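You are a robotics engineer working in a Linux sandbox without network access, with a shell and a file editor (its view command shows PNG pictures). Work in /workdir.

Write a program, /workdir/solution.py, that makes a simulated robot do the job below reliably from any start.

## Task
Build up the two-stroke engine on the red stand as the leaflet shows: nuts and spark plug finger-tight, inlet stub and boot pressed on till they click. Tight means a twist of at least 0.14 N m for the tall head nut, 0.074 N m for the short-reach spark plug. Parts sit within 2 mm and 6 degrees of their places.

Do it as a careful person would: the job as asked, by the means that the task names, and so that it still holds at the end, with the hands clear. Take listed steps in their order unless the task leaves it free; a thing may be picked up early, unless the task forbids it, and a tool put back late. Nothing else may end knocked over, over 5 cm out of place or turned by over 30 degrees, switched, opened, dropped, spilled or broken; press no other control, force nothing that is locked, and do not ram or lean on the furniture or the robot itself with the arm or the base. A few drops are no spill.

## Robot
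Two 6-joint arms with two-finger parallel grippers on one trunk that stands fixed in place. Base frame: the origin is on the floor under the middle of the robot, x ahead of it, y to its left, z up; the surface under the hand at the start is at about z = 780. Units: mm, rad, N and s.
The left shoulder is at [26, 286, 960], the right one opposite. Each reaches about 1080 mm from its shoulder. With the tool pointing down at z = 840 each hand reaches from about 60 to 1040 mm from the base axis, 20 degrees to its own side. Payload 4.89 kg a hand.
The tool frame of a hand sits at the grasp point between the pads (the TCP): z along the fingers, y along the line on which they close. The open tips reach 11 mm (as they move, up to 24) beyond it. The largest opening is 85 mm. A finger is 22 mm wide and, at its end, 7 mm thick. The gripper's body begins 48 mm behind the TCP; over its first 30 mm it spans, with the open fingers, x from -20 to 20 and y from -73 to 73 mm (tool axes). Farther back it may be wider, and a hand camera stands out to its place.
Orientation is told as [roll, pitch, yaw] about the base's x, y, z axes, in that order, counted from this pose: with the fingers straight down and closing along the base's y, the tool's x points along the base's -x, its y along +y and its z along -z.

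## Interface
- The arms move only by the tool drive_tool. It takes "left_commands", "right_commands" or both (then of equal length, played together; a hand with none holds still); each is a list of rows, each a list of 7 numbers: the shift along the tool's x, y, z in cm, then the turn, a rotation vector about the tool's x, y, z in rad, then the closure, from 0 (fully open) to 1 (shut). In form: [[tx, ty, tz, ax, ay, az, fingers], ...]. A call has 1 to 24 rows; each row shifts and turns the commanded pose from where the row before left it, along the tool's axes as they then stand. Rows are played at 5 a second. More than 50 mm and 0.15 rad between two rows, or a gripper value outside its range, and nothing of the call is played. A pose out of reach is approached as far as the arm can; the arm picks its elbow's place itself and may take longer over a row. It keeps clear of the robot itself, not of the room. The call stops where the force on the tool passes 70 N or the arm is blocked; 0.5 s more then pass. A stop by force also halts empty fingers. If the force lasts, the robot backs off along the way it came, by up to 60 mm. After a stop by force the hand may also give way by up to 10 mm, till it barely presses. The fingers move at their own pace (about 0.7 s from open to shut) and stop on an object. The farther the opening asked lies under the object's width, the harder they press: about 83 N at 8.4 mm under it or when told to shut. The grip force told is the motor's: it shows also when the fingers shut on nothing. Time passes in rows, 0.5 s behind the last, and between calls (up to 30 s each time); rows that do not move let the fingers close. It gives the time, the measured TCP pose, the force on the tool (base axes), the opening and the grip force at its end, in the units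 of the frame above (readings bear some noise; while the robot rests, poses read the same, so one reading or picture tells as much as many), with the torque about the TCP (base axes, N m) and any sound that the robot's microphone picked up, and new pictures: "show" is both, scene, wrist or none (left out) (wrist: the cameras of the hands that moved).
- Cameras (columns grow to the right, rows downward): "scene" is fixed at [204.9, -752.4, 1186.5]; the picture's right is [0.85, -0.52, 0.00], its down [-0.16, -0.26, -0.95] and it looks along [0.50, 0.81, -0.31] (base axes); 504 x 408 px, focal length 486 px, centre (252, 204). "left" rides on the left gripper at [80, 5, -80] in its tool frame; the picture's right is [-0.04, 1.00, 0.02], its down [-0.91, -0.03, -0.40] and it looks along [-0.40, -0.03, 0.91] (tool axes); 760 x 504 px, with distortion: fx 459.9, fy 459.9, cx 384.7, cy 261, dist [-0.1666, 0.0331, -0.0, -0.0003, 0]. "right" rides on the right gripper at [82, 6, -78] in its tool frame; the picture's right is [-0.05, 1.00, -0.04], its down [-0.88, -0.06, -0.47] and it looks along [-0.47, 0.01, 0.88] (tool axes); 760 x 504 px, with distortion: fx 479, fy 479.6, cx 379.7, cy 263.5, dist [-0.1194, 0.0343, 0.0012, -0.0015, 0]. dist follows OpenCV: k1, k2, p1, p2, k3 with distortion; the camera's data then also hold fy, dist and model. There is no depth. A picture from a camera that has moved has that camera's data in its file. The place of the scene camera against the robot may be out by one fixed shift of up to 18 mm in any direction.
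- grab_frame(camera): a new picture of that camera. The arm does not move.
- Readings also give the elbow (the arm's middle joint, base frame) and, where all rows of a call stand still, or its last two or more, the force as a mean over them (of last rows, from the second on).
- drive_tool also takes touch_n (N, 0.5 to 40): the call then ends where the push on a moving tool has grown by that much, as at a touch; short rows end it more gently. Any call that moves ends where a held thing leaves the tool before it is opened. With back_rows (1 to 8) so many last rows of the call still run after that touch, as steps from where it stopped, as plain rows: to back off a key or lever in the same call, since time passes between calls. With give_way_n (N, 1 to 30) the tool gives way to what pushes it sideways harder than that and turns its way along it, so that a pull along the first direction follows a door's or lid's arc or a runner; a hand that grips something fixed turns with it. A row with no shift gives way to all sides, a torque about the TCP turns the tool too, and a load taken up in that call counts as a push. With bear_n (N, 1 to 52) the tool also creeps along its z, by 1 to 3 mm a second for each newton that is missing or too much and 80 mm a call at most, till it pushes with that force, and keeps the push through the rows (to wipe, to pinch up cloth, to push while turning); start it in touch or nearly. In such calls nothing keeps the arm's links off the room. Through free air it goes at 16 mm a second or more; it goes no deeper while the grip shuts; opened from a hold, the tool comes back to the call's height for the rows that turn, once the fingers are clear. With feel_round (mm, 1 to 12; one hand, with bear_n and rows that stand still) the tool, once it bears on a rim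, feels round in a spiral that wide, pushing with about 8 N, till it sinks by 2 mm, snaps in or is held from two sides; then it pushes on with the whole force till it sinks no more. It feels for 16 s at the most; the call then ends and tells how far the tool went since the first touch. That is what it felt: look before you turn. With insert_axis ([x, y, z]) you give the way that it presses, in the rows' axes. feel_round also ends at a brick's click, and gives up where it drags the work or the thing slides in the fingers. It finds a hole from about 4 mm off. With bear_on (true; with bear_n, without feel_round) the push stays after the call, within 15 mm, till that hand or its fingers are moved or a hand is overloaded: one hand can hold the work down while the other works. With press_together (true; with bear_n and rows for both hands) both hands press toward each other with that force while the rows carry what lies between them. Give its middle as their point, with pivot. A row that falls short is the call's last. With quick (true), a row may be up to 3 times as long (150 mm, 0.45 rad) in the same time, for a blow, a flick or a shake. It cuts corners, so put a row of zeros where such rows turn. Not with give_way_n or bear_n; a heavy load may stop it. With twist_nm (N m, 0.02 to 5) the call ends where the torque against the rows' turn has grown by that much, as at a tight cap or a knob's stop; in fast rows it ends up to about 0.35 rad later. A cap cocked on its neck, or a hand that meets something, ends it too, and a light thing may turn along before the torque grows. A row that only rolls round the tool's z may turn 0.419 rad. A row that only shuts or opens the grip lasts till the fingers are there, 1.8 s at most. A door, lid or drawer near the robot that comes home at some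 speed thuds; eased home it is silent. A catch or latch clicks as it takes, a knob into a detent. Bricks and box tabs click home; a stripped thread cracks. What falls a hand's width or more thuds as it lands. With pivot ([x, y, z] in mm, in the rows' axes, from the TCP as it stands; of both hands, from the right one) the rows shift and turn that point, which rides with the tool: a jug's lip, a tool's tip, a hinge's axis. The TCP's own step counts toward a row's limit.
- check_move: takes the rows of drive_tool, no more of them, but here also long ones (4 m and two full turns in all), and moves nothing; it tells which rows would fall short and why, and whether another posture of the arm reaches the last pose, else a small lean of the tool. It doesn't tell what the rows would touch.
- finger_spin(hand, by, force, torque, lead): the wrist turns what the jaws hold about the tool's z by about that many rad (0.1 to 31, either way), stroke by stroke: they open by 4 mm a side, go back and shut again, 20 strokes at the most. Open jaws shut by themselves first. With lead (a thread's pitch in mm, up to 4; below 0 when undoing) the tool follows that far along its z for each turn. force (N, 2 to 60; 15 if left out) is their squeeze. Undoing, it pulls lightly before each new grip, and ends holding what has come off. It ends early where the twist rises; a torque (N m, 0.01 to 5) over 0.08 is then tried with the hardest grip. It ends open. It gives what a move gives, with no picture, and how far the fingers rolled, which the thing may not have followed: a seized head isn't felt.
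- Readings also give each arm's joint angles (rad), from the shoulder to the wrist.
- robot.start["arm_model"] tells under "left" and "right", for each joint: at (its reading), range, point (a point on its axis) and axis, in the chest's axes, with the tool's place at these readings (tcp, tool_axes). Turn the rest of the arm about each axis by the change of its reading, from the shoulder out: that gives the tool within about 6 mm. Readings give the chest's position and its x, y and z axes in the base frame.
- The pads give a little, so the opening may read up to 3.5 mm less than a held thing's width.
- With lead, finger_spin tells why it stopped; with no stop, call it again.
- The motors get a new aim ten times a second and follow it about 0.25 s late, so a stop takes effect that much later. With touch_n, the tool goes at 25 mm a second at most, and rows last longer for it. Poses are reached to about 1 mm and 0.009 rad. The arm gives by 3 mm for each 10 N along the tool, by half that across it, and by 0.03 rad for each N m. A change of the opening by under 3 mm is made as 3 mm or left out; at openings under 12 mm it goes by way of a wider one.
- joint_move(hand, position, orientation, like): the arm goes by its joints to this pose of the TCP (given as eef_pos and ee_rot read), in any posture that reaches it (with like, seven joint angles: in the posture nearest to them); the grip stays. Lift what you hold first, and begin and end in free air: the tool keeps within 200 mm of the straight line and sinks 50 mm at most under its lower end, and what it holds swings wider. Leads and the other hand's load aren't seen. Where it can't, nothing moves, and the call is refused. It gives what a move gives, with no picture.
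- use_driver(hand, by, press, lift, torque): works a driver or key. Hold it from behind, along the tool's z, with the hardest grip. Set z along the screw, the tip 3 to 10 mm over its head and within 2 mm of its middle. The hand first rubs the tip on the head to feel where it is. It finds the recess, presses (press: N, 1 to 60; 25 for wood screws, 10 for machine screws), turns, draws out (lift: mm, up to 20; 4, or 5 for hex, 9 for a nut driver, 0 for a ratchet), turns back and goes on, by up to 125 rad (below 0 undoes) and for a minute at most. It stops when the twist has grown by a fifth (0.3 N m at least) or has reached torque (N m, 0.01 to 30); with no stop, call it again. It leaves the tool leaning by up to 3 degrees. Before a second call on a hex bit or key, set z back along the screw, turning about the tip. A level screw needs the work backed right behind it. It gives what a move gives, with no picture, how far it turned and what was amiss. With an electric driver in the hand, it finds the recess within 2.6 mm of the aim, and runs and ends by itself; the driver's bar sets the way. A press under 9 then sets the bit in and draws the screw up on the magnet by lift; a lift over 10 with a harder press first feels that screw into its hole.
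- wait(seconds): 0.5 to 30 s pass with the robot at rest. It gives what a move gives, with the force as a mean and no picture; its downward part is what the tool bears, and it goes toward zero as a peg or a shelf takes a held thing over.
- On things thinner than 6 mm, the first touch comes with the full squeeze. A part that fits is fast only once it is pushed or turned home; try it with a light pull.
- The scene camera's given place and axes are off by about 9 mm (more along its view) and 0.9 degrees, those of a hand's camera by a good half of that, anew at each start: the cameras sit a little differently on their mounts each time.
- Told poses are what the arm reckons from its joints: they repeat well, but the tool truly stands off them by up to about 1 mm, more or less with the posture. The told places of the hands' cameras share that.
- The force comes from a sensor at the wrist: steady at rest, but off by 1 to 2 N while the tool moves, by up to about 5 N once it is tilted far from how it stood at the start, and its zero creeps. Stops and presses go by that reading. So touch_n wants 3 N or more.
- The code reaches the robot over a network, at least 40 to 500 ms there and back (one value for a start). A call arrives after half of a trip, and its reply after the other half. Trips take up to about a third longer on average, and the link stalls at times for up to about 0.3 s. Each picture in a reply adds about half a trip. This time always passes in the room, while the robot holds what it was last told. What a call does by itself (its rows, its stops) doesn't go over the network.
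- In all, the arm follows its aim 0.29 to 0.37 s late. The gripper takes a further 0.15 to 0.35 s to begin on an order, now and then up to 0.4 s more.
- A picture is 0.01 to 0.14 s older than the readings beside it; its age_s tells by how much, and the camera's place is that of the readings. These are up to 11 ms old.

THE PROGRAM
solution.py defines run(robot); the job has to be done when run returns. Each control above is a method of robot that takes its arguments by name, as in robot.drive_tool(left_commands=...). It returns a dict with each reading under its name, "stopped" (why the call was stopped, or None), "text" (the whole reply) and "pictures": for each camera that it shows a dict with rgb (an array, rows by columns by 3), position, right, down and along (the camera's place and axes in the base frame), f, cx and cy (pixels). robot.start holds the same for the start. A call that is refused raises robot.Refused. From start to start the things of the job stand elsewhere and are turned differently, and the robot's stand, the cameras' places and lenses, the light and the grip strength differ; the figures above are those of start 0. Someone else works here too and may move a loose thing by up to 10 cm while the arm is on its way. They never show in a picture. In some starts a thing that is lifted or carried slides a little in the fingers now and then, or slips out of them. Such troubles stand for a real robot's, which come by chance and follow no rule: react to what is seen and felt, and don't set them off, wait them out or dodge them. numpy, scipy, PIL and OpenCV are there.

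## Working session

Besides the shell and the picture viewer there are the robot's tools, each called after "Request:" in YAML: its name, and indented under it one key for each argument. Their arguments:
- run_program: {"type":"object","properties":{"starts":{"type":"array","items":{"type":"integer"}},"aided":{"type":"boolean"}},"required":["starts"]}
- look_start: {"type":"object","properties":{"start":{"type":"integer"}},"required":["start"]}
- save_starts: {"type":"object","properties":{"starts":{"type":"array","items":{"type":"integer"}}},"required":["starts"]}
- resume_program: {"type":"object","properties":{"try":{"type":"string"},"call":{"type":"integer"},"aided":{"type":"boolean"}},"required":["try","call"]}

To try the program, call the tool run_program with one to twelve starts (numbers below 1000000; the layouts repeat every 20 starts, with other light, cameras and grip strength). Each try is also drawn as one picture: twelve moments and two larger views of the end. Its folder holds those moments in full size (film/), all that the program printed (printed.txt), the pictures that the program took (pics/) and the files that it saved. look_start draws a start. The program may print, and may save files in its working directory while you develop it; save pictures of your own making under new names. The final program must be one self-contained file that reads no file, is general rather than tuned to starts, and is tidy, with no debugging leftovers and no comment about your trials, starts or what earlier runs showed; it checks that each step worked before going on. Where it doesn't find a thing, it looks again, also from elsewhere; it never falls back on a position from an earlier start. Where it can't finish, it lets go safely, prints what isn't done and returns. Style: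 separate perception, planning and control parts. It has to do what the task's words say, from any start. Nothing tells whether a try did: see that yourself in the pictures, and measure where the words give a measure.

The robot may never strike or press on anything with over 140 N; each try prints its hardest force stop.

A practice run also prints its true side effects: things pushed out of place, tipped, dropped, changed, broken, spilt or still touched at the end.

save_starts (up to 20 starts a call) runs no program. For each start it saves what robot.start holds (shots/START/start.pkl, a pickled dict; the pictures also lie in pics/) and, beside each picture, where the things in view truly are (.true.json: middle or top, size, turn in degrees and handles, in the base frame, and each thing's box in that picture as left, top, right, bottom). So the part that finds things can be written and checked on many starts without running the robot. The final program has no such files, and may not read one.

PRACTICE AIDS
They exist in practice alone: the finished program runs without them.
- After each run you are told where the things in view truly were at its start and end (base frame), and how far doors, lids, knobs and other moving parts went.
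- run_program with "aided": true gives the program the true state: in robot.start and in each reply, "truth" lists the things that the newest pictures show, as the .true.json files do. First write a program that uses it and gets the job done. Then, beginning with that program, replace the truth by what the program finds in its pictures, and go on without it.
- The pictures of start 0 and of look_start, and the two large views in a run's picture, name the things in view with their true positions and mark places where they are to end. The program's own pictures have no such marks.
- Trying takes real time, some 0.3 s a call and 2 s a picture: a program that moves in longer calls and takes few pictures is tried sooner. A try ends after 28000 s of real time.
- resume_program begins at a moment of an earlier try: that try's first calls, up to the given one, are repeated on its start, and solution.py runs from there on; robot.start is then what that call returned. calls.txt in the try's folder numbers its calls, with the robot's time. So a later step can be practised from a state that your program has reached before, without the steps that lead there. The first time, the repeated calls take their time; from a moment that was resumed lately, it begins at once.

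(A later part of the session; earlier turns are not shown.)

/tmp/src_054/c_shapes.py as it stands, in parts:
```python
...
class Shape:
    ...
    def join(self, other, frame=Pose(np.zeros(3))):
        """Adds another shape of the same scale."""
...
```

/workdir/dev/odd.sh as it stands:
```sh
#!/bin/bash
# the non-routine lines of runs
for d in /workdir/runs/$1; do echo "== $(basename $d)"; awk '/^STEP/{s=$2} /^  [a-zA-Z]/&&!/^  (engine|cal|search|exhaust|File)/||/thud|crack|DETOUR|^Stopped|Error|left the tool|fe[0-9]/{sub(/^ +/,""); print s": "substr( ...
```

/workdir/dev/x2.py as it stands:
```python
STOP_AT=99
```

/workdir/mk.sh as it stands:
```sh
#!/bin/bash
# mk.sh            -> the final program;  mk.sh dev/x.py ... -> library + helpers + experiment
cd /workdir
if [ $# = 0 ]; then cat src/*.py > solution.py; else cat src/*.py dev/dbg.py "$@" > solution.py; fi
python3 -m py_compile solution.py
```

```bash
cd /workdir; grep -E "^   V|TRUE|seat #|lower aim|STEP|follow" runs/057_start319/printed.txt | cut -c1-100 | awk '/STEP 3/{p=1} p' | grep -v TRUE; ./mk.sh dev/x2.py; rm -rf /tmp/src_058; cp -r src /tmp/src_058; free -m; df -h /workdir | tail -1; ps aux --sort=-rss | head -5 | cut -c1-150
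```

```text
STEP 3 dowel t 375 call 178 real 102
    follow 0.77 [ 0.   -0.07  0.  ] 0.04
    lower aim [ 0.   -0.01] left 16.1 meets 100.0 fall 16.4
   V z 924.10 dz -99.40 F[ 0.   1.3 -0.8] w15.9/0 asked dz -99.8 
   V z 915.70 dz -8.40 F[ 1.   0.9 -1.3] w15.9/0 asked dz -8.4 
   V z 915.70 dz 0.00 F[ 0.9  1.  -0.1] w15.9/0 asked dz 0.0 
   V z 915.80 dz 0.10 F[ 0.5  1.4 -0.6] w15.9/0 asked dz 0.0 
   V z 915.80 dz 0.00 F[-0.2  1.2 -0.4] w15.9/0 asked dz -0.1 
   V z 901.50 dz -14.30 F[ 1.   1.3 -0.2] w15.9/0 asked dz -14.1 
   V z 901.60 dz 0.10 F[ 1.1  0.7 -0.1] w9.6/69 asked dz 0.0 
   V z 900.60 dz -1.00 F[-1.6  0.5 13.2] w9.6/69 asked dz 0.0 14
   V z 900.60 dz 0.00 F[-1.   0.7  9.1] w9.6/69 asked dz 2.6 
   V z 900.60 dz 0.00 F[ 0.   0.8 -0.2] w18.1/0 asked dz 0.0 
   V z 912.80 dz 12.20 F[-0.7  2.4 -1.8] w18.1/0 asked dz 16.0 
   V z 916.00 dz 3.20 F[-0.3  1.3 -0.7] w18.1/0 asked dz 3.8 
   V z 917.30 dz 1.30 F[ 0.   1.5 -0.6] w18.1/0 asked dz 0.6 
   V z 916.40 dz -0.90 F[ 0.   1.6 -0.3] w18.1/0 asked dz -0.7 
   V z 902.30 dz -14.10 F[ 0.8  1.7 -0.2] w18.1/0 asked dz -14.7 
   V z 901.80 dz -0.50 F[0.5 1.1 0.1] w9.6/68 asked dz 0.0 
   V z 901.40 dz -0.40 F[-3.5  0.5 28.4] w9.6/69 asked dz 0.0 30
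   V z 901.40 dz 0.00 F[-2.3  0.4 17.2] w9.6/69 asked dz 5.7 
   V z 901.40 dz 0.00 F[ 0.5  0.9 -0.6] w18.1/0 asked dz 0.0 
   V z 1012.40 dz 111.00 F[ 1.   1.2 -1.3] w18.1/0 asked dz 118.0 
    follow 0.75 [0.38 0.08 0.  ] -0.02
    seat #9 0.78 [ 0.1  -0.05  0.22] y-0.4 t0.1
STEP 4 base gasket t 450 call 221 real 187
    follow 0.76 [-0.17  0.17 -0.  ] 0.01
    lower aim [ 0.87 -0.09] left 3.9 meets 95.2 fall 3.7
    follow 0.68 [0.02 0.06 0.  ] -0.05
    seat #17 0.71 [-0.01  0.57  0.26] y-0.1 t0.6
STEP 5 barrel t 531 call 263 real 293
    follow 0.75 [0.31 0.29 0.  ] 0.05
    lower aim [-0.06 -0.31] left 0.5 meets 94.0 fall 0.0
    follow 0.49 [-0.07 -0.49 -0.  ] 0.02
    seat #31 0.63 [ 0.12 -0.23  0.93] y-0.0 t0.6
STEP 6 head gasket t 620 call 304 real 409
               total        used        free      shared  buff/cache   available
Mem:            3984         418        3468          13         376        3566
Swap:              0           0           0
/dev/vda        252G   14G   68G  17% /
USER       PID %CPU %MEM    VSZ   RSS TTY      STAT START   TIME COMMAND
root         1  0.4  0.4  69064 16844 ?        S<Ll Jan04   8:20 /process_api --firecracker-init --addr 0.0.0.0:2024 --max-ws-buffer-size 32768 --bloc
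agent    14593  0.0  0.1   7112  4236 ?        R    22:37   0:00 ps aux --sort=-rss
agent      447  0.0  0.0   6196  3604 ?        Ss   Jan04   0:01 bash /dev/fd/3
```

Request:
run_program:
  starts: [320,323,324,325,326,330,332,334,336,337,339]

```text
start 320: the program ran to its end; ended at 1687 s after 840 calls; force stops 0; side effects: none; picture: runs/058_start320/film.png
truly, at the start (base frame, mm): reed valve block middle [718.0, -296.0, 807.0], turned 49.0 degrees; green base gasket middle [505.0, 196.0, 805.0], turned -84.0 degrees; finned cylinder barrel middle [694.0, 203.0, 827.0], turned 115.0 degrees; copper head gasket middle [492.0, 323.0, 805.0], turned -73.0 degrees; cylinder head middle [610.0, 332.0, 812.0], turned -160.0 degrees; hollow dowel middle [523.0, -208.0, 795.0], turned -127.0 degrees; head washer middle [541.0, -138.0, 798.0], turned 108.0 degrees; hollow dowel middle [731.0, -113.0, 795.0], turned -176.0 degrees; head washer middle [544.0, -180.0, 798.0], turned 67.0 degrees; head washer middle [547.0, -222.0, 798.0], turned 98.0 degrees; head washer middle [550.0, -262.0, 798.0], turned 91.0 degrees; rubber inlet stub middle [614.0, -338.0, 795.0], turned 27.0 degrees; tall head nut middle [665.0, -314.0, 795.0], turned -80.0 degrees; tall head nut middle [603.0, -120.0, 795.0], turned -87.0 degrees; tall head nut middle [744.0, -240.0, 795.0], turned 147.0 degrees; tall head nut middle [675.0, -180.0, 795.0], turned -2.0 degrees
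truly, at the end (base frame, mm): reed valve block middle [646.0, -34.0, 851.0], turned 99.0 degrees; finned cylinder barrel middle [629.0, 34.0, 893.0], turned -81.0 degrees; cylinder head middle [635.0, 34.0, 942.0], turned 99.0 degrees; rubber inlet stub middle [646.0, -34.0, 874.0], turned 126.0 degrees; tall head nut middle [605.0, 57.0, 959.0], turned 55.0 degrees; tall head nut middle [613.0, 4.0, 959.0], turned 70.0 degrees; tall head nut middle [665.0, 12.0, 959.0], turned 51.0 degrees; tall head nut middle [657.0, 65.0, 959.0], turned 97.0 degrees; short-reach spark plug middle [635.0, 34.0, 961.0], turned 61.0 degrees; spark plug boot middle [635.0, 34.0, 986.0], turned -153.0 degrees
                                                                                                                                                                                                                                                                                                                                                                                                                                                                                                                                                                                                                                                                                                                                                                                                                                                                                                                                                                                                                                                                                                                                                                                                                                                                                                                                                                                                                                                                                                                                                                                                                                                                                                                                                             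                                                                                                                                                                                                                                                                                                                                                                                                                                                                                                                                                                                                                                                                                                                                                                                                               
END real 4864 step 17

start 323: the program ran to its end; ended at 1569 s after 814 calls; force stops 0; side effects: none; picture: runs/058_start323/film.png
truly, at the start (base frame, mm): reed valve block middle [725.0, -139.0, 791.0], turned 131.0 degrees; green base gasket middle [596.0, 234.0, 795.0], turned -93.0 degrees; finned cylinder barrel middle [775.0, 235.0, 818.0], turned -143.0 degrees; copper head gasket middle [604.0, 350.0, 795.0], turned -89.0 degrees; cylinder head middle [736.0, 358.0, 802.0], turned -81.0 degrees; hollow dowel middle [764.0, -299.0, 787.0], turned 176.0 degrees; head washer middle [547.0, -185.0, 790.0], turned -74.0 degrees; hollow dowel middle [575.0, -180.0, 787.0], turned -83.0 degrees; head washer middle [548.0, -227.0, 790.0], turned 96.0 degrees; head washer middle [548.0, -268.0, 790.0], turned 87.0 degrees; head washer middle [548.0, -309.0, 790.0], turned 113.0 degrees; rubber inlet stub middle [722.0, -290.0, 796.0], turned 72.0 degrees;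 tall head nut middle [685.0, -362.0, 787.0], turned 113.0 degrees; tall head nut middle [506.0, -358.0, 778.0], turned 167.0 degrees; tall head nut middle [670.0, -260.0, 787.0], turned 77.0 degrees; tall head nut middle [525.0, -202.0, 787.0], turned 48.0 degrees
truly, at the end (base frame, mm): reed valve block middle [681.0, -54.0, 843.0], turned -92.0 degrees; finned cylinder barrel middle [677.0, 16.0, 885.0], turned -92.0 degrees; cylinder head middle [683.0, 15.0, 934.0], turned -92.0 degrees; rubber inlet stub middle [681.0, -54.0, 867.0], turned 161.0 degrees; tall head nut middle [709.0, -12.0, 951.0], turned -111.0 degrees; tall head nut middle [658.0, 43.0, 951.0], turned -115.0 degrees; tall head nut middle [656.0, -10.0, 951.0], turned 179.0 degrees; short-reach spark plug middle [683.0, 15.0, 953.0], turned -99.0 degrees; spark plug boot middle [683.0, 15.0, 978.0], turned -134.0 degrees
                                                                                                                                                                                                                                                                                                                                                                                                                                                                                                                                                                                                                                                                                                                                                                                                                                                                                                                                                                                                                                                                                                                                                                                                                                                                                                                                                                                                                                                                                                                                        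                                                                                                                                                                                                                                                                                                                                                                                                                                                                                                                                                                                                                                                                                                                                                                                                                                                                                                                                                                                                                                    
END real 5003 step 17

start 324: the program ran to its end; ended at 2122 s after 933 calls; force stops 0; side effects: none; picture: runs/058_start324/film.png
truly, at the start (base frame, mm): reed valve block middle [701.0, -363.0, 810.0], turned 145.0 degrees; green base gasket middle [654.0, 208.0, 804.0], turned -100.0 degrees; finned cylinder barrel middle [767.0, 167.0, 830.0], turned 107.0 degrees; copper head gasket middle [674.0, 336.0, 803.0], turned -90.0 degrees; cylinder head middle [817.0, 312.0, 811.0], turned -100.0 degrees; hollow dowel middle [773.0, -337.0, 797.0], turned -58.0 degrees; head washer middle [581.0, -205.0, 800.0], turned -93.0 degrees; hollow dowel middle [784.0, -209.0, 797.0], turned -154.0 degrees; head washer middle [575.0, -250.0, 800.0], turned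 -76.0 degrees; head washer middle [569.0, -295.0, 800.0], turned -110.0 degrees; head washer middle [563.0, -341.0, 800.0], turned 98.0 degrees; rubber inlet stub middle [695.0, -300.0, 806.0], turned -88.0 degrees; tall head nut middle [648.0, -252.0, 797.0], turned 17.0 degrees; tall head nut middle [648.0, -310.0, 797.0], turned -3.0 degrees; tall head nut middle [562.0, -391.0, 797.0], turned -45.0 degrees; tall head nut middle [736.0, -417.0, 797.0], turned 126.0 degrees
truly, at the end (base frame, mm): reed valve block middle [703.0, -108.0, 858.0], turned -96.0 degrees; finned cylinder barrel middle [704.0, -32.0, 905.0], turned -96.0 degrees; cylinder head middle [710.0, -32.0, 960.0], turned 84.0 degrees; head washer middle [684.0, 0.0, 967.0], turned -60.0 degrees; head washer middle [678.0, -59.0, 967.0], turned 42.0 degrees; rubber inlet stub middle [703.0, -108.0, 884.0], turned -12.0 degrees; tall head nut middle [742.0, -6.0, 978.0], turned 61.0 degrees; tall head nut middle [684.0, 0.0, 978.0], turned 58.0 degrees; tall head nut middle [737.0, -64.0, 978.0], turned 155.0 degrees; tall head nut middle [679.0, -58.0, 978.0], turned 123.0 degrees; short-reach spark plug middle [710.0, -32.0, 980.0], turned -169.0 degrees; spark plug boot middle [710.0, -32.0, 1008.0], turned -152.0 degrees
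                                                                                                                                                                                                                                                                                                                                                                                                                                                                                                                                                                                                                                                                                                                                                                                                                                                                                                                                                                                                                                                                                                                                                                                                                                                                                                                                                                                                                                                                                                                                                                                                                                                                                                                                                                                                                                                                                                                                                                                                                                                                                                                                                                                                                                                                                                                                                                                                                                                                                                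                                                                            
END real 5972 step 17

start 325: the program ran to its end; ended at 1903 s after 824 calls; force stops 0; side effects: none; picture: runs/058_start325/film.png
truly, at the start (base frame, mm): reed valve block middle [601.0, -326.0, 814.0], turned 4.0 degrees; green base gasket middle [606.0, 187.0, 812.0], turned -101.0 degrees; finned cylinder barrel middle [790.0, 98.0, 833.0], turned -31.0 degrees; copper head gasket middle [631.0, 315.0, 811.0], turned 68.0 degrees; cylinder head middle [755.0, 292.0, 818.0], turned 22.0 degrees; hollow dowel middle [642.0, -355.0, 801.0], turned -168.0 degrees; head washer middle [529.0, -201.0, 804.0], turned 87.0 degrees; hollow dowel middle [606.0, -384.0, 801.0], turned 178.0 degrees; head washer middle [516.0, -240.0, 804.0], turned -112.0 degrees; head washer middle [504.0, -279.0, 804.0], turned 66.0 degrees; head washer middle [491.0, -319.0, 804.0], turned 87.0 degrees; rubber inlet stub middle [643.0, -248.0, 810.0], turned -65.0 degrees; tall head nut middle [485.0, -150.0, 793.0], turned -117.0 degrees; tall head nut middle [707.0, -415.0, 793.0], turned -24.0 degrees; tall head nut middle [716.0, -366.0, 796.0], turned -74.0 degrees; tall head nut middle [482.0, -362.0, 801.0], turned 95.0 degrees
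truly, at the end (base frame, mm): reed valve block middle [659.0, -122.0, 857.0], turned 76.0 degrees; finned cylinder barrel middle [669.0, -53.0, 899.0], turned -104.0 degrees; cylinder head middle [675.0, -55.0, 948.0], turned -104.0 degrees; rubber inlet stub middle [659.0, -122.0, 880.0], turned -2.0 degrees; tall head nut middle [643.0, -74.0, 964.0], turned 47.0 degrees; tall head nut middle [706.0, -35.0, 964.0], turned 1.0 degrees; tall head nut middle [655.0, -23.0, 964.0], turned -173.0 degrees; tall head nut middle [694.0, -86.0, 964.0], turned -17.0 degrees; short-reach spark plug middle [675.0, -55.0, 966.0], turned 180.0 degrees; spark plug boot middle [675.0, -55.0, 991.0], turned -152.0 degrees
                                                                                                                                                                                                                                                                                                                                                                                                                                                                                                                                                                                                                                                                                                                                                                                                                                                                                                                                                                                                                                                                                                                                                                                                                                                                                                                                                                                                                                                                                                                                                                                                                                                                                                                                             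                                                                                                                                                                                                                                                                                                                                                                                                                                                                                                                                                                                                                                                                                                                                                                                                                               
END real 5383 step 17

start 326: the program ran to its end; ended at 1813 s after 953 calls; force stops 0; side effects: none; picture: runs/058_start326/film.png
truly, at the start (base frame, mm): reed valve block middle [563.0, -161.0, 804.0], turned 179.0 degrees; green base gasket middle [413.0, 226.0, 801.0], turned -100.0 degrees; finned cylinder barrel middle [562.0, 153.0, 823.0], turned -168.0 degrees; copper head gasket middle [433.0, 342.0, 801.0], turned 64.0 degrees; cylinder head middle [552.0, 333.0, 808.0], turned 141.0 degrees; hollow dowel middle [478.0, -267.0, 791.0], turned 82.0 degrees; rubber inlet stub middle [527.0, -234.0, 800.0], turned 32.0 degrees; tall head nut middle [441.0, -302.0, 791.0], turned -38.0 degrees; tall head nut middle [530.0, -361.0, 791.0], turned -7.0 degrees; tall head nut middle [484.0, -208.0, 791.0], turned -73.0 degrees; short-reach spark plug middle [574.0, -304.0, 794.0], turned 13.0 degrees; spark plug boot middle [500.0, -307.0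, 794.0], turned -85.0 degrees; long paper towel middle [701.0, -428.0, 778.0], its own corners [[617.0, -341.0, 776.0], [591.0, -437.0, 776.0], [789.0, -473.0, 779.0], [732.0, -369.0, 779.0]], 100% lying open; creased paper towel middle [701.0, -493.0, 778.0], its own corners [[647.0, -432.0, 777.0], [660.0, -545.0, 777.0], [777.0, -551.0, 776.0], [774.0, -470.0, 777.0]], 100% lying open; stand-mounted crankcase middle [502.0, -6.0, 866.0], turned -97.0 degrees; cylinder board middle [487.0, 272.0, 790.0], turned -100.0 degrees
truly, at the end (base frame, mm): reed valve block middle [495.0, -62.0, 847.0], turned -97.0 degrees; finned cylinder barrel middle [497.0, 8.0, 889.0], turned -97.0 degrees; cylinder head middle [504.0, 7.0, 938.0], turned 83.0 degrees; head washer middle [526.0, -23.0, 945.0], turned -69.0 degrees; rubber inlet stub middle [495.0, -62.0, 870.0], turned 44.0 degrees; tall head nut middle [526.0, -23.0, 955.0], turned -140.0 degrees; tall head nut middle [481.0, 36.0, 955.0], turned -94.0 degrees; short-reach spark plug middle [504.0, 7.0, 957.0], turned -138.0 degrees; spark plug boot middle [504.0, 7.0, 982.0], turned 163.0 degrees
                                                                                                                                                                                                                                                                                                                                                                                                                                                                                                                                                                                                                                                                                                                                                                                                                                                                                                                                                                                                                                                                                                                                                                                                                                                                    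                                                                                                                                                                                                                                                                                                                                                                                                                                                                                                                                                                                                                                                                                                                                                                                                                                                                                                                                                                                                                                                                                                                                                                                                                                                                                                        
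END real 5235 step 17

start 330: the program ran to its end; ended at 1757 s after 922 calls; force stops 0; side effects: none; picture: runs/058_start330/film.png
truly, at the start (base frame, mm): reed valve block middle [642.0, -90.0, 796.0], turned 69.0 degrees; green base gasket middle [565.0, 307.0, 801.0], turned -101.0 degrees; finned cylinder barrel middle [740.0, 236.0, 828.0], turned 22.0 degrees; copper head gasket middle [591.0, 422.0, 801.0], turned -105.0 degrees; cylinder head middle [714.0, 397.0, 809.0], turned -101.0 degrees; hollow dowel middle [606.0, -180.0, 794.0], turned -77.0 degrees; head washer middle [465.0, -112.0, 797.0], turned -100.0 degrees; hollow dowel middle [466.0, -302.0, 794.0], turned -93.0 degrees; head washer middle [459.0, -158.0, 797.0], turned -95.0 degrees; head washer middle [452.0, -204.0, 797.0], turned 72.0 degrees; head washer middle [445.0, -250.0, 797.0], turned 91.0 degrees; rubber inlet stub middle [534.0, -237.0, 804.0], turned 154.0 degrees; tall head nut middle [518.0, -92.0, 794.0], turned 116.0 degrees; tall head nut middle [616.0, -214.0, 794.0], turned 0.0 degrees; tall head nut middle [543.0, -179.0, 794.0], turned 45.0 degrees; tall head nut middle [586.0, -216.0, 794.0], turned 12.0 degrees
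truly, at the end (base frame, mm): reed valve block middle [651.0, -24.0, 857.0], turned 73.0 degrees; finned cylinder barrel middle [667.0, 52.0, 904.0], turned -107.0 degrees; cylinder head middle [674.0, 50.0, 959.0], turned 73.0 degrees; head washer middle [693.0, 13.0, 966.0], turned -137.0 degrees; rubber inlet stub middle [651.0, -24.0, 883.0], turned -154.0 degrees; tall head nut middle [654.0, 87.0, 978.0], turned 162.0 degrees; tall head nut middle [693.0, 13.0, 978.0], turned -175.0 degrees; tall head nut middle [710.0, 70.0, 978.0], turned -176.0 degrees; tall head nut middle [637.0, 31.0, 978.0], turned 178.0 degrees; short-reach spark plug middle [674.0, 50.0, 980.0], turned -116.0 degrees; spark plug boot middle [674.0, 50.0, 1008.0], turned -159.0 degrees
                                                                                                                                                                                                                                                                                                                                                                                                                                                                                                                                                                                                                                                                                                                                                                                                                                                                                                                                                                                                                                                                                                                                                                                                                                                                                                                                                                                                                                                                                                                                                                                                                                                                                 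                                                                                                                                                                                                                                                                                                                                                                                                                                                                                                                                                                                                                                                                                                                                                                                                                                                                                           
END real 5085 step 17

start 332: the program ran to its end; ended at 1628 s after 911 calls; force stops 0; side effects: none; picture: runs/058_start332/film.png
truly, at the start (base frame, mm): reed valve block middle [687.0, -346.0, 809.0], turned 112.0 degrees; green base gasket middle [616.0, 198.0, 806.0], turned -90.0 degrees; finned cylinder barrel middle [800.0, 169.0, 828.0], turned -134.0 degrees; copper head gasket middle [614.0, 318.0, 805.0], turned 101.0 degrees; cylinder head middle [754.0, 303.0, 812.0], turned 105.0 degrees; hollow dowel middle [563.0, -209.0, 797.0], turned 110.0 degrees; head washer middle [590.0, -202.0, 800.0], turned -86.0 degrees; hollow dowel middle [639.0, -272.0, 797.0], turned -112.0 degrees; head washer middle [593.0, -243.0, 800.0], turned 107.0 degrees; head washer middle [596.0, -285.0, 800.0], turned 106.0 degrees; head washer middle [599.0, -326.0, 800.0], turned -88.0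 degrees; rubber inlet stub middle [775.0, -371.0, 805.0], turned -118.0 degrees; tall head nut middle [804.0, -284.0, 796.0], turned 171.0 degrees; tall head nut middle [737.0, -262.0, 796.0], turned 24.0 degrees; tall head nut middle [666.0, -153.0, 788.0], turned -56.0 degrees; tall head nut middle [778.0, -286.0, 796.0], turned -51.0 degrees
truly, at the end (base frame, mm): reed valve block middle [827.0, -60.0, 853.0], turned -32.0 degrees; finned cylinder barrel middle [764.0, -29.0, 895.0], turned -32.0 degrees; cylinder head middle [767.0, -23.0, 945.0], turned 148.0 degrees; rubber inlet stub middle [827.0, -60.0, 877.0], turned -134.0 degrees; tall head nut middle [759.0, 13.0, 961.0], turned -59.0 degrees; tall head nut middle [804.0, -15.0, 961.0], turned -108.0 degrees; tall head nut middle [731.0, -32.0, 961.0], turned -74.0 degrees; tall head nut middle [776.0, -60.0, 961.0], turned -5.0 degrees; short-reach spark plug middle [767.0, -23.0, 963.0], turned -104.0 degrees; spark plug boot middle [767.0, -23.0, 988.0], turned -114.0 degrees
                                                                                                                                                                                                                                                                                                                                                                                                                                                                                                                                                                                                                                                                                                                                                                                                                                                                                                                                                                                                                                                                                                                                                                                                                                                                                                                                                                                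                                                                                                                                                                                                                                                                                                                                                                                                                                                                                                                                                                                                                                                                                                                                                                                                                                                                                                                                                                                                                                                                                                                                                                                            
END real 4984 step 17

start 334: the program ran to its end; ended at 1707 s after 855 calls; force stops 0; side effects: none; picture: runs/058_start334/film.png
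truly, at the start (base frame, mm): reed valve block middle [372.0, -313.0, 816.0], turned -143.0 degrees; green base gasket middle [293.0, 205.0, 813.0], turned -87.0 degrees; finned cylinder barrel middle [493.0, 252.0, 835.0], turned 75.0 degrees; copper head gasket middle [288.0, 333.0, 813.0], turned 88.0 degrees; cylinder head middle [435.0, 347.0, 820.0], turned -155.0 degrees; hollow dowel middle [422.0, -203.0, 803.0], turned -83.0 degrees; head washer middle [309.0, -183.0, 806.0], turned 99.0 degrees; hollow dowel middle [389.0, -187.0, 803.0], turned 0.0 degrees; head washer middle [309.0, -224.0, 806.0], turned -105.0 degrees; rubber inlet stub middle [445.0, -159.0, 812.0], turned -72.0 degrees; tall head nut middle [345.0, -370.0, 803.0], turned -100.0 degrees; tall head nut middle [442.0, -221.0, 803.0], turned 40.0 degrees; tall head nut middle [453.0, -359.0, 803.0], turned 13.0 degrees; tall head nut middle [436.0, -276.0, 803.0], turned -97.0 degrees; short-reach spark plug middle [421.0, -370.0, 806.0], turned -31.0 degrees; spark plug boot middle [523.0, -344.0, 807.0], turned 96.0 degrees
truly, at the end (base frame, mm): reed valve block middle [441.0, -57.0, 860.0], turned -100.0 degrees; finned cylinder barrel middle [446.0, 14.0, 903.0], turned -100.0 degrees; cylinder head middle [453.0, 13.0, 953.0], turned 80.0 degrees; rubber inlet stub middle [441.0, -57.0, 884.0], turned 7.0 degrees; tall head nut middle [484.0, 35.0, 969.0], turned -164.0 degrees; tall head nut middle [431.0, 44.0, 969.0], turned 170.0 degrees; tall head nut middle [422.0, -9.0, 969.0], turned 153.0 degrees; tall head nut middle [475.0, -18.0, 969.0], turned -130.0 degrees; short-reach spark plug middle [453.0, 13.0, 971.0], turned 85.0 degrees; spark plug boot middle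 [453.0, 13.0, 997.0], turned -129.0 degrees
                                                                                                                                                                                                                                                                                                                                                                                                                                                                                                                                                                                                                                                                                                                                                                                                                                                                                                                                                                                                                                                                                                                                                                                                                                                                                                                                                                                                                                                                                                                                                                                                                                                                                                                                                                                                                                                                                                                                                                                                                                                                                                                                                                                                                                                                                                                                                                                                                                                   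                                                                                                                         
END real 5174 step 17

start 336: the program ran to its end; ended at 1959 s after 918 calls; force stops 0; side effects: none; picture: runs/058_start336/film.png
truly, at the start (base frame, mm): reed valve block middle [633.0, -160.0, 813.0], turned 169.0 degrees; green base gasket middle [568.0, 201.0, 806.0], turned -86.0 degrees; finned cylinder barrel middle [771.0, 229.0, 833.0], turned 95.0 degrees; copper head gasket middle [559.0, 334.0, 806.0], turned -70.0 degrees; cylinder head middle [689.0, 325.0, 814.0], turned -149.0 degrees; hollow dowel middle [763.0, -191.0, 800.0], turned -174.0 degrees; head washer middle [565.0, -153.0, 803.0], turned 98.0 degrees; hollow dowel middle [689.0, -125.0, 800.0], turned -124.0 degrees; head washer middle [567.0, -198.0, 803.0], turned -78.0 degrees; head washer middle [568.0, -243.0, 803.0], turned 104.0 degrees; head washer middle [569.0, -288.0, 803.0], turned 59.0 degrees; rubber inlet stub middle [730.0, -294.0, 809.0], turned 165.0 degrees; tall head nut middle [682.0, -323.0, 800.0], turned 107.0 degrees; tall head nut middle [706.0, -132.0, 800.0], turned 22.0 degrees; tall head nut middle [788.0, -322.0, 800.0], turned -106.0 degrees; tall head nut middle [559.0, -336.0, 800.0], turned -129.0 degrees
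truly, at the end (base frame, mm): reed valve block middle [701.0, -50.0, 860.0], turned -85.0 degrees; finned cylinder barrel middle [689.0, 25.0, 905.0], turned -86.0 degrees; cylinder head middle [696.0, 24.0, 959.0], turned 94.0 degrees; head washer middle [669.0, -6.0, 966.0], turned 94.0 degrees; head washer middle [665.0, 51.0, 966.0], turned 126.0 degrees; rubber inlet stub middle [701.0, -50.0, 886.0], turned -58.0 degrees; tall head nut middle [726.0, -1.0, 977.0], turned 119.0 degrees; tall head nut middle [669.0, -6.0, 977.0], turned 126.0 degrees; tall head nut middle [722.0, 56.0, 977.0], turned 70.0 degrees; tall head nut middle [665.0, 51.0, 977.0], turned 36.0 degrees; short-reach spark plug middle [696.0, 24.0, 979.0], turned -90.0 degrees; spark plug boot middle [696.0, 24.0, 1006.0], turned 176.0 degrees
                                                                                                                                                                                                                                                                                                                                                                                                                                                                                                                                                                                                                                                                                                                                                                                                                                                                                                                                                                                                                                                                                                                                                                                                                                                                                                                                                                                                                                                                                                                                                                                                                           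                                                                                                                                                                                                                                                                                                                                                                                                                                                                                                                                                                                                                                                                                                                                                                                                                                                                                                                                                 
END real 5684 step 17

start 337: the program ran to its end; ended at 1870 s after 919 calls; force stops 0; side effects: none; picture: runs/058_start337/film.png
truly, at the start (base frame, mm): reed valve block middle [741.0, -315.0, 804.0], turned 79.0 degrees; green base gasket middle [670.0, 124.0, 797.0], turned -100.0 degrees; finned cylinder barrel middle [793.0, 103.0, 822.0], turned -133.0 degrees; copper head gasket middle [692.0, 237.0, 797.0], turned -129.0 degrees; cylinder head middle [814.0, 216.0, 805.0], turned -100.0 degrees; hollow dowel middle [705.0, -485.0, 789.0], turned -14.0 degrees; head washer middle [565.0, -269.0, 792.0], turned 60.0 degrees; hollow dowel middle [526.0, -445.0, 789.0], turned -49.0 degrees; head washer middle [556.0, -313.0, 792.0], turned -82.0 degrees; head washer middle [548.0, -357.0, 792.0], turned 69.0 degrees; head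 washer middle [539.0, -402.0, 792.0], turned 67.0 degrees; rubber inlet stub middle [595.0, -452.0, 798.0], turned 161.0 degrees; tall head nut middle [667.0, -398.0, 789.0], turned 31.0 degrees; tall head nut middle [634.0, -470.0, 789.0], turned 147.0 degrees; tall head nut middle [519.0, -384.0, 789.0], turned -69.0 degrees; tall head nut middle [678.0, -430.0, 789.0], turned 44.0 degrees
truly, at the end (base frame, mm): reed valve block middle [784.0, -169.0, 849.0], turned 106.0 degrees; finned cylinder barrel middle [756.0, -97.0, 895.0], turned -74.0 degrees; cylinder head middle [763.0, -97.0, 948.0], turned 106.0 degrees; head washer middle [728.0, -77.0, 955.0], turned -63.0 degrees; rubber inlet stub middle [784.0, -169.0, 875.0], turned -96.0 degrees; tall head nut middle [782.0, -61.0, 966.0], turned 13.0 degrees; tall head nut middle [798.0, -116.0, 966.0], turned 30.0 degrees; tall head nut middle [727.0, -76.0, 966.0], turned 61.0 degrees; tall head nut middle [743.0, -131.0, 966.0], turned 5.0 degrees; short-reach spark plug middle [763.0, -97.0, 968.0], turned -177.0 degrees; spark plug boot middle [763.0, -97.0, 995.0], turned 170.0 degrees
                                                                                                                                                                                                                                                                                                                                                                                                                                                                                                                                                                                                                                                                                                                                                                                                                                                                                                                                                                                                                                                                                                                                                                                                                                                                  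                                                                                                                                                                                                                                                                                                                                                                                                                                                                                                                                                                                                                                                                                                                                                                                                                                                                                                                                                                                                                                                                                                                                                                                                                                                                                                          
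END real 5245 step 17

start 339: the program ran to its end; ended at 1666 s after 848 calls; force stops 0; side effects: none; picture: runs/058_start339/film.png
truly, at the start (base frame, mm): reed valve block middle [720.0, -310.0, 814.0], turned 9.0 degrees; green base gasket middle [481.0, 125.0, 807.0], turned -74.0 degrees; finned cylinder barrel middle [586.0, 135.0, 832.0], turned 45.0 degrees; copper head gasket middle [449.0, 242.0, 807.0], turned 97.0 degrees; cylinder head middle [585.0, 286.0, 814.0], turned 118.0 degrees; hollow dowel middle [770.0, -361.0, 800.0], turned 105.0 degrees; head washer middle [545.0, -287.0, 803.0], turned -88.0 degrees; hollow dowel middle [633.0, -369.0, 800.0], turned 46.0 degrees; head washer middle [552.0, -329.0, 803.0], turned 105.0 degrees; head washer middle [558.0, -372.0, 803.0], turned -88.0 degrees; head washer middle [565.0, -414.0, 803.0], turned 110.0 degrees; rubber inlet stub middle [672.0, -316.0, 809.0], turned -71.0 degrees; tall head nut middle [641.0, -405.0, 800.0], turned -111.0 degrees; tall head nut middle [783.0, -437.0, 800.0], turned 175.0 degrees; tall head nut middle [548.0, -440.0, 800.0], turned -67.0 degrees; tall head nut middle [535.0, -266.0, 800.0], turned -153.0 degrees
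truly, at the end (base frame, mm): reed valve block middle [744.0, -114.0, 858.0], turned 151.0 degrees; finned cylinder barrel middle [678.0, -84.0, 901.0], turned -30.0 degrees; cylinder head middle [681.0, -78.0, 953.0], turned 150.0 degrees; head washer middle [691.0, -116.0, 959.0], turned 107.0 degrees; rubber inlet stub middle [744.0, -114.0, 882.0], turned 54.0 degrees; tall head nut middle [691.0, -116.0, 970.0], turned -66.0 degrees; tall head nut middle [718.0, -68.0, 970.0], turned -146.0 degrees; tall head nut middle [644.0, -89.0, 970.0], turned -23.0 degrees; tall head nut middle [671.0, -41.0, 970.0], turned -50.0 degrees; short-reach spark plug middle [681.0, -78.0, 972.0], turned -113.0 degrees; spark plug boot middle [681.0, -78.0, 998.0], turned -165.0 degrees
                                                                                                                                                                                                                                                                                                                                                                                                                                                                                                                                                                                                                                                                                                                                                                                                                                                                                                                                                                                                                                                                                                                                                                                                                                                                                                                                                                                                                                                                                                                                                                                                                                                                        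                                                                                                                                                                                                                                                                                                                                                                                                                                                                                                                                                                                                                                                                                                                                                                                                                                                                                                    
END real 5860 step 17
```

```bash
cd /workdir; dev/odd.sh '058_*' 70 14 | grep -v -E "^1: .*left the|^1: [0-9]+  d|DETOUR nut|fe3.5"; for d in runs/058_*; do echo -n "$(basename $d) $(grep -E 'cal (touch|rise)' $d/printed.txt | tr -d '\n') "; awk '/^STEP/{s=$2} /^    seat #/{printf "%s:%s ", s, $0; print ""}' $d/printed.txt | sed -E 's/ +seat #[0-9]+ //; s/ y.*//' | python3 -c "
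import sys,re
o=[]
for l in sys.stdin:
    m=re.match(r'(\d+):([\d.]+) \[(.*)\]',l)
    if m: o.append('%s:%.1f'%(m.group(1),float(m.group(3).split()[2])))
print(' '.join(o))"; done; cd dev; cat t41.py
```

```text
== 058_start320
== 058_start323
== 058_start324
12: the nut has moved
14: the nut has moved
14: 1320  d[ -0.4  -0.1 132.3] F[-0.7  0.1 -0.6] Tz-0.04 w6.8/0 the held t
14: stopped in row 5 (right hand): the held thing left the tool; the comma
15: plan DETOUR spark plug [ 763. -366.  800.] 3.6/0.2 a1.07 h42 p4 s0 ope
15: the nut is gone from its place
16: the spark plug has moved
17: plan DETOUR boot [ 556. -309.  800.] 4.7/2.5 a2.07 h10 p3 s0 open 8.0 
17: the boot has moved
17: plan DETOUR boot [ 558. -317.  800.] 6.2/4.1 a2.07 h10 p3 s0 open 4.0 
== 058_start325
13: the nut has moved
== 058_start326
2: the dowel is gone from its place
14: the nut has moved
17: plan DETOUR boot [ 500. -307.  794.] 3.7/1.6 a1.57 h20 p3 s0 open 8.0 
17: 1666  d[0.5 0.3 0.5] F[-0.5 -0.3  0.2] Tz0.02 w16.0/6 the held thing l
17: 1674  d[-0.2 -0.1 27.5] F[ 0.1 -0.5 -0.4] Tz0.01 w14.1/0 the held thin
17: the boot slipped out
17: plan DETOUR boot [ 512. -303.  795.] 5.1/3.0 a1.57 h10 p3 s0 open 8.0 
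== 058_start330
0: plan DETOUR reed block [643. -90. 796.] 6.7/3.2 a1.25 h27 p4 s0 open 8
0: 252  d[ 0.1  0.  36.3] F[-0.9  1.4  1.2] Tz0.10 w15.6/0 the held thing
0: the reed block slipped out
14: the nut has moved
== 058_start332
15: the nut has moved
16: the spark plug has moved
17: plan DETOUR boot [ 753. -146.  797.] 3.9/1.6 a1.57 h20 p3 s0 open 8.0 
== 058_start334
13: the nut has moved
17: plan DETOUR boot [ 523. -344.  807.] 4.2/2.1 a1.57 h10 p3 s0 open 8.0 
== 058_start336
2: the fingers don't get down to the dowel
3: plan DETOUR dowel [ 763. -191.  800.] 4.6/1.9 a0.00 h9 p3 s-7 open 8.0
== 058_start337
2: the dowel is gone from its place
13: the nut has moved
      2 14: the nut has moved
15: the nut has moved
17: 1749  d[ 18.7 167.5 225.6] F[-2.2 -1.1 -3.2] Tz0.12 w14.4/0 the held t
17: stopped in row 22 (right hand): the held thing left the tool; the comm
== 058_start339
15: the nut has moved
058_start320   cal touch -0.36  cal rise 0.39 0:0.4 1:0.3 2:0.5 3:0.6 4:5.0 4:0.2 5:0.5 6:-0.1 7:-0.3 8:-0.1 9:-0.3 10:0.1 11:0.1 12:0.8 13:-0.1 14:-0.3 15:0.0 16:0.1 17:0.1
058_start323   cal touch -0.25  cal rise 0.83 0:0.2 1:0.5 2:0.5 3:-0.2 4:0.3 5:0.6 6:-0.3 7:-1.2 8:-0.1 9:0.7 10:0.5 11:-0.3 12:-0.3 13:-0.0 14:0.2 15:-0.3 16:-0.0 17:0.1
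058_start324   cal touch -0.19  cal rise 0.20 0:0.5 1:0.6 2:0.4 3:0.2 4:0.1 5:0.2 6:-0.1 7:-0.2 8:-0.5 9:0.0 10:-0.5 11:0.0 12:-0.1 13:0.4 14:4.4 14:-0.1 15:0.6 16:-0.1 17:-0.3
058_start325   cal touch 0.09  cal rise 0.14 0:0.3 1:0.6 2:0.7 3:0.5 4:9.3 4:0.6 5:0.4 6:0.6 7:0.5 8:0.8 9:-0.6 10:0.3 11:0.1 12:-0.3 13:-0.0 14:0.3 15:-0.4 16:-0.1 17:0.4
058_start326   cal touch 0.31  cal rise 0.69 0:0.1 1:0.4 2:0.6 3:0.6 4:1.1 5:0.9 6:0.6 7:0.3 8:0.3 9:0.2 10:0.5 11:1.1 12:0.1 13:0.2 14:-0.0 15:0.1 16:0.0 17:0.4
058_start330   cal touch -0.13  cal rise 0.94 0:1.0 1:0.3 2:0.4 3:0.4 4:-0.1 5:0.3 6:0.1 7:-0.9 8:0.7 9:0.2 10:0.4 11:0.1 12:0.4 13:0.5 14:0.0 15:0.2 16:0.7 17:-0.3
058_start332   cal touch -0.57  cal rise 0.17 0:1.0 1:0.7 2:1.2 3:1.2 3:-0.1 4:0.3 5:0.3 6:0.1 7:0.0 8:0.6 9:-0.2 10:0.0 11:-0.2 12:0.1 13:0.6 14:0.7 15:0.4 16:0.9 17:-0.1
058_start334   cal touch 0.28  cal rise 0.05 0:0.2 1:0.2 2:0.5 3:-0.0 4:0.2 5:0.7 6:-0.4 7:0.2 8:-0.7 9:-0.9 10:-0.6 11:0.8 12:0.2 13:-0.4 14:-0.2 15:0.2 16:-0.4 17:0.1
058_start336   cal touch 0.02  cal rise 0.37 0:0.4 1:0.1 2:0.9 3:1.4 4:-0.4 5:0.6 6:-0.1 7:-0.1 8:-0.6 9:0.6 10:-0.7 11:-0.2 12:-0.0 13:0.2 14:-0.0 15:-0.1 16:-0.6 17:-1.0
058_start337   cal touch 0.36  cal rise -0.13 0:-0.3 1:-0.5 2:0.3 3:-0.4 4:9.8 4:0.1 5:0.3 6:-0.3 7:-0.0 8:0.2 9:-0.8 10:-1.4 11:-0.3 12:-0.4 13:-0.5 14:-0.6 15:-0.6 16:-0.8 17:24.1 17:-1.6
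058_start339   cal touch 0.33  cal rise -0.13 0:-0.2 1:-0.5 2:0.1 3:0.1 4:0.1 5:0.7 6:0.7 7:0.4 8:-1.3 9:-0.7 10:-1.6 11:-0.9 12:-0.4 13:-0.8 14:-0.8 15:-0.1 16:-0.1 17:-1.4
from data import *
ims=[]
for r in sys.argv[1:]:
    g=loadrun(r); b=benchof(g,max(g.L['states'])); v=g(g.n-1)
    c=v.project(b.engine(UP*175)); im=v.rgb[:,:,::-1]
    k=340/(150*v.focal[0]/norm(v.pose.p-b.engine(UP*175)))
    ims.append(label(cv2.warpAffine(im,np.array([[k,0,170-k*c[0]],[0,k,170-k*c[1]]]),(340,340),flags=cv2.INTER_CUBIC),r))
while len(ims)%3: ims.append(ims[0]*0)
cv2.imwrite('/workdir/v/a.png',np.vstack([np.hstack(ims[i:i+3]) for i in range(0,len(ims),3)]))
```

```bash
cd /workdir; ./mk.sh; wc -l solution.py; ls -l --time-style=full-iso runs/058_start324/film.png; cd dev; sed -i 's/len(ims)%3/len(ims)%4/; s/ims\[i:i+3\]/ims[i:i+4]/; s/len(ims),3)/len(ims),4)/' t41.py; python3 t41.py $(ls ../runs | grep ^058_)
```

```text
2512 solution.py
-rw-r--r-- 1 agent agent 1551333 1970-01-01 00:00:00.000000000 +0000 runs/058_start324/film.png
```

Request:
save_starts:
  starts: [319]

```text
shots/319: start.pkl, pics/000_scene.true.json, pics/000_right.true.json, pics/000_left.true.json
```

View /workdir/v/a.png

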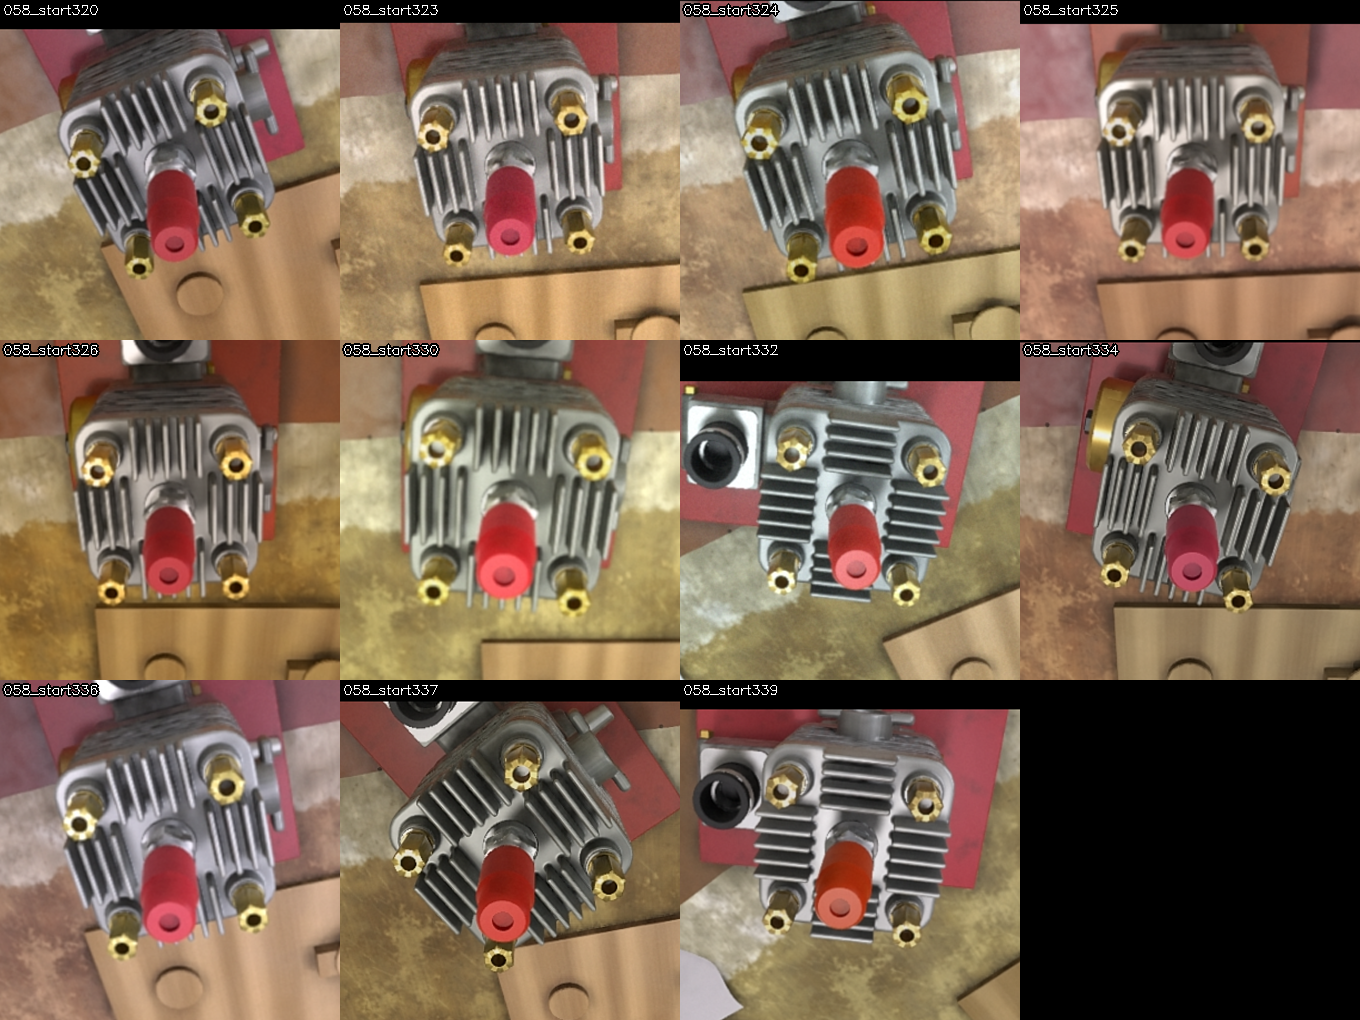

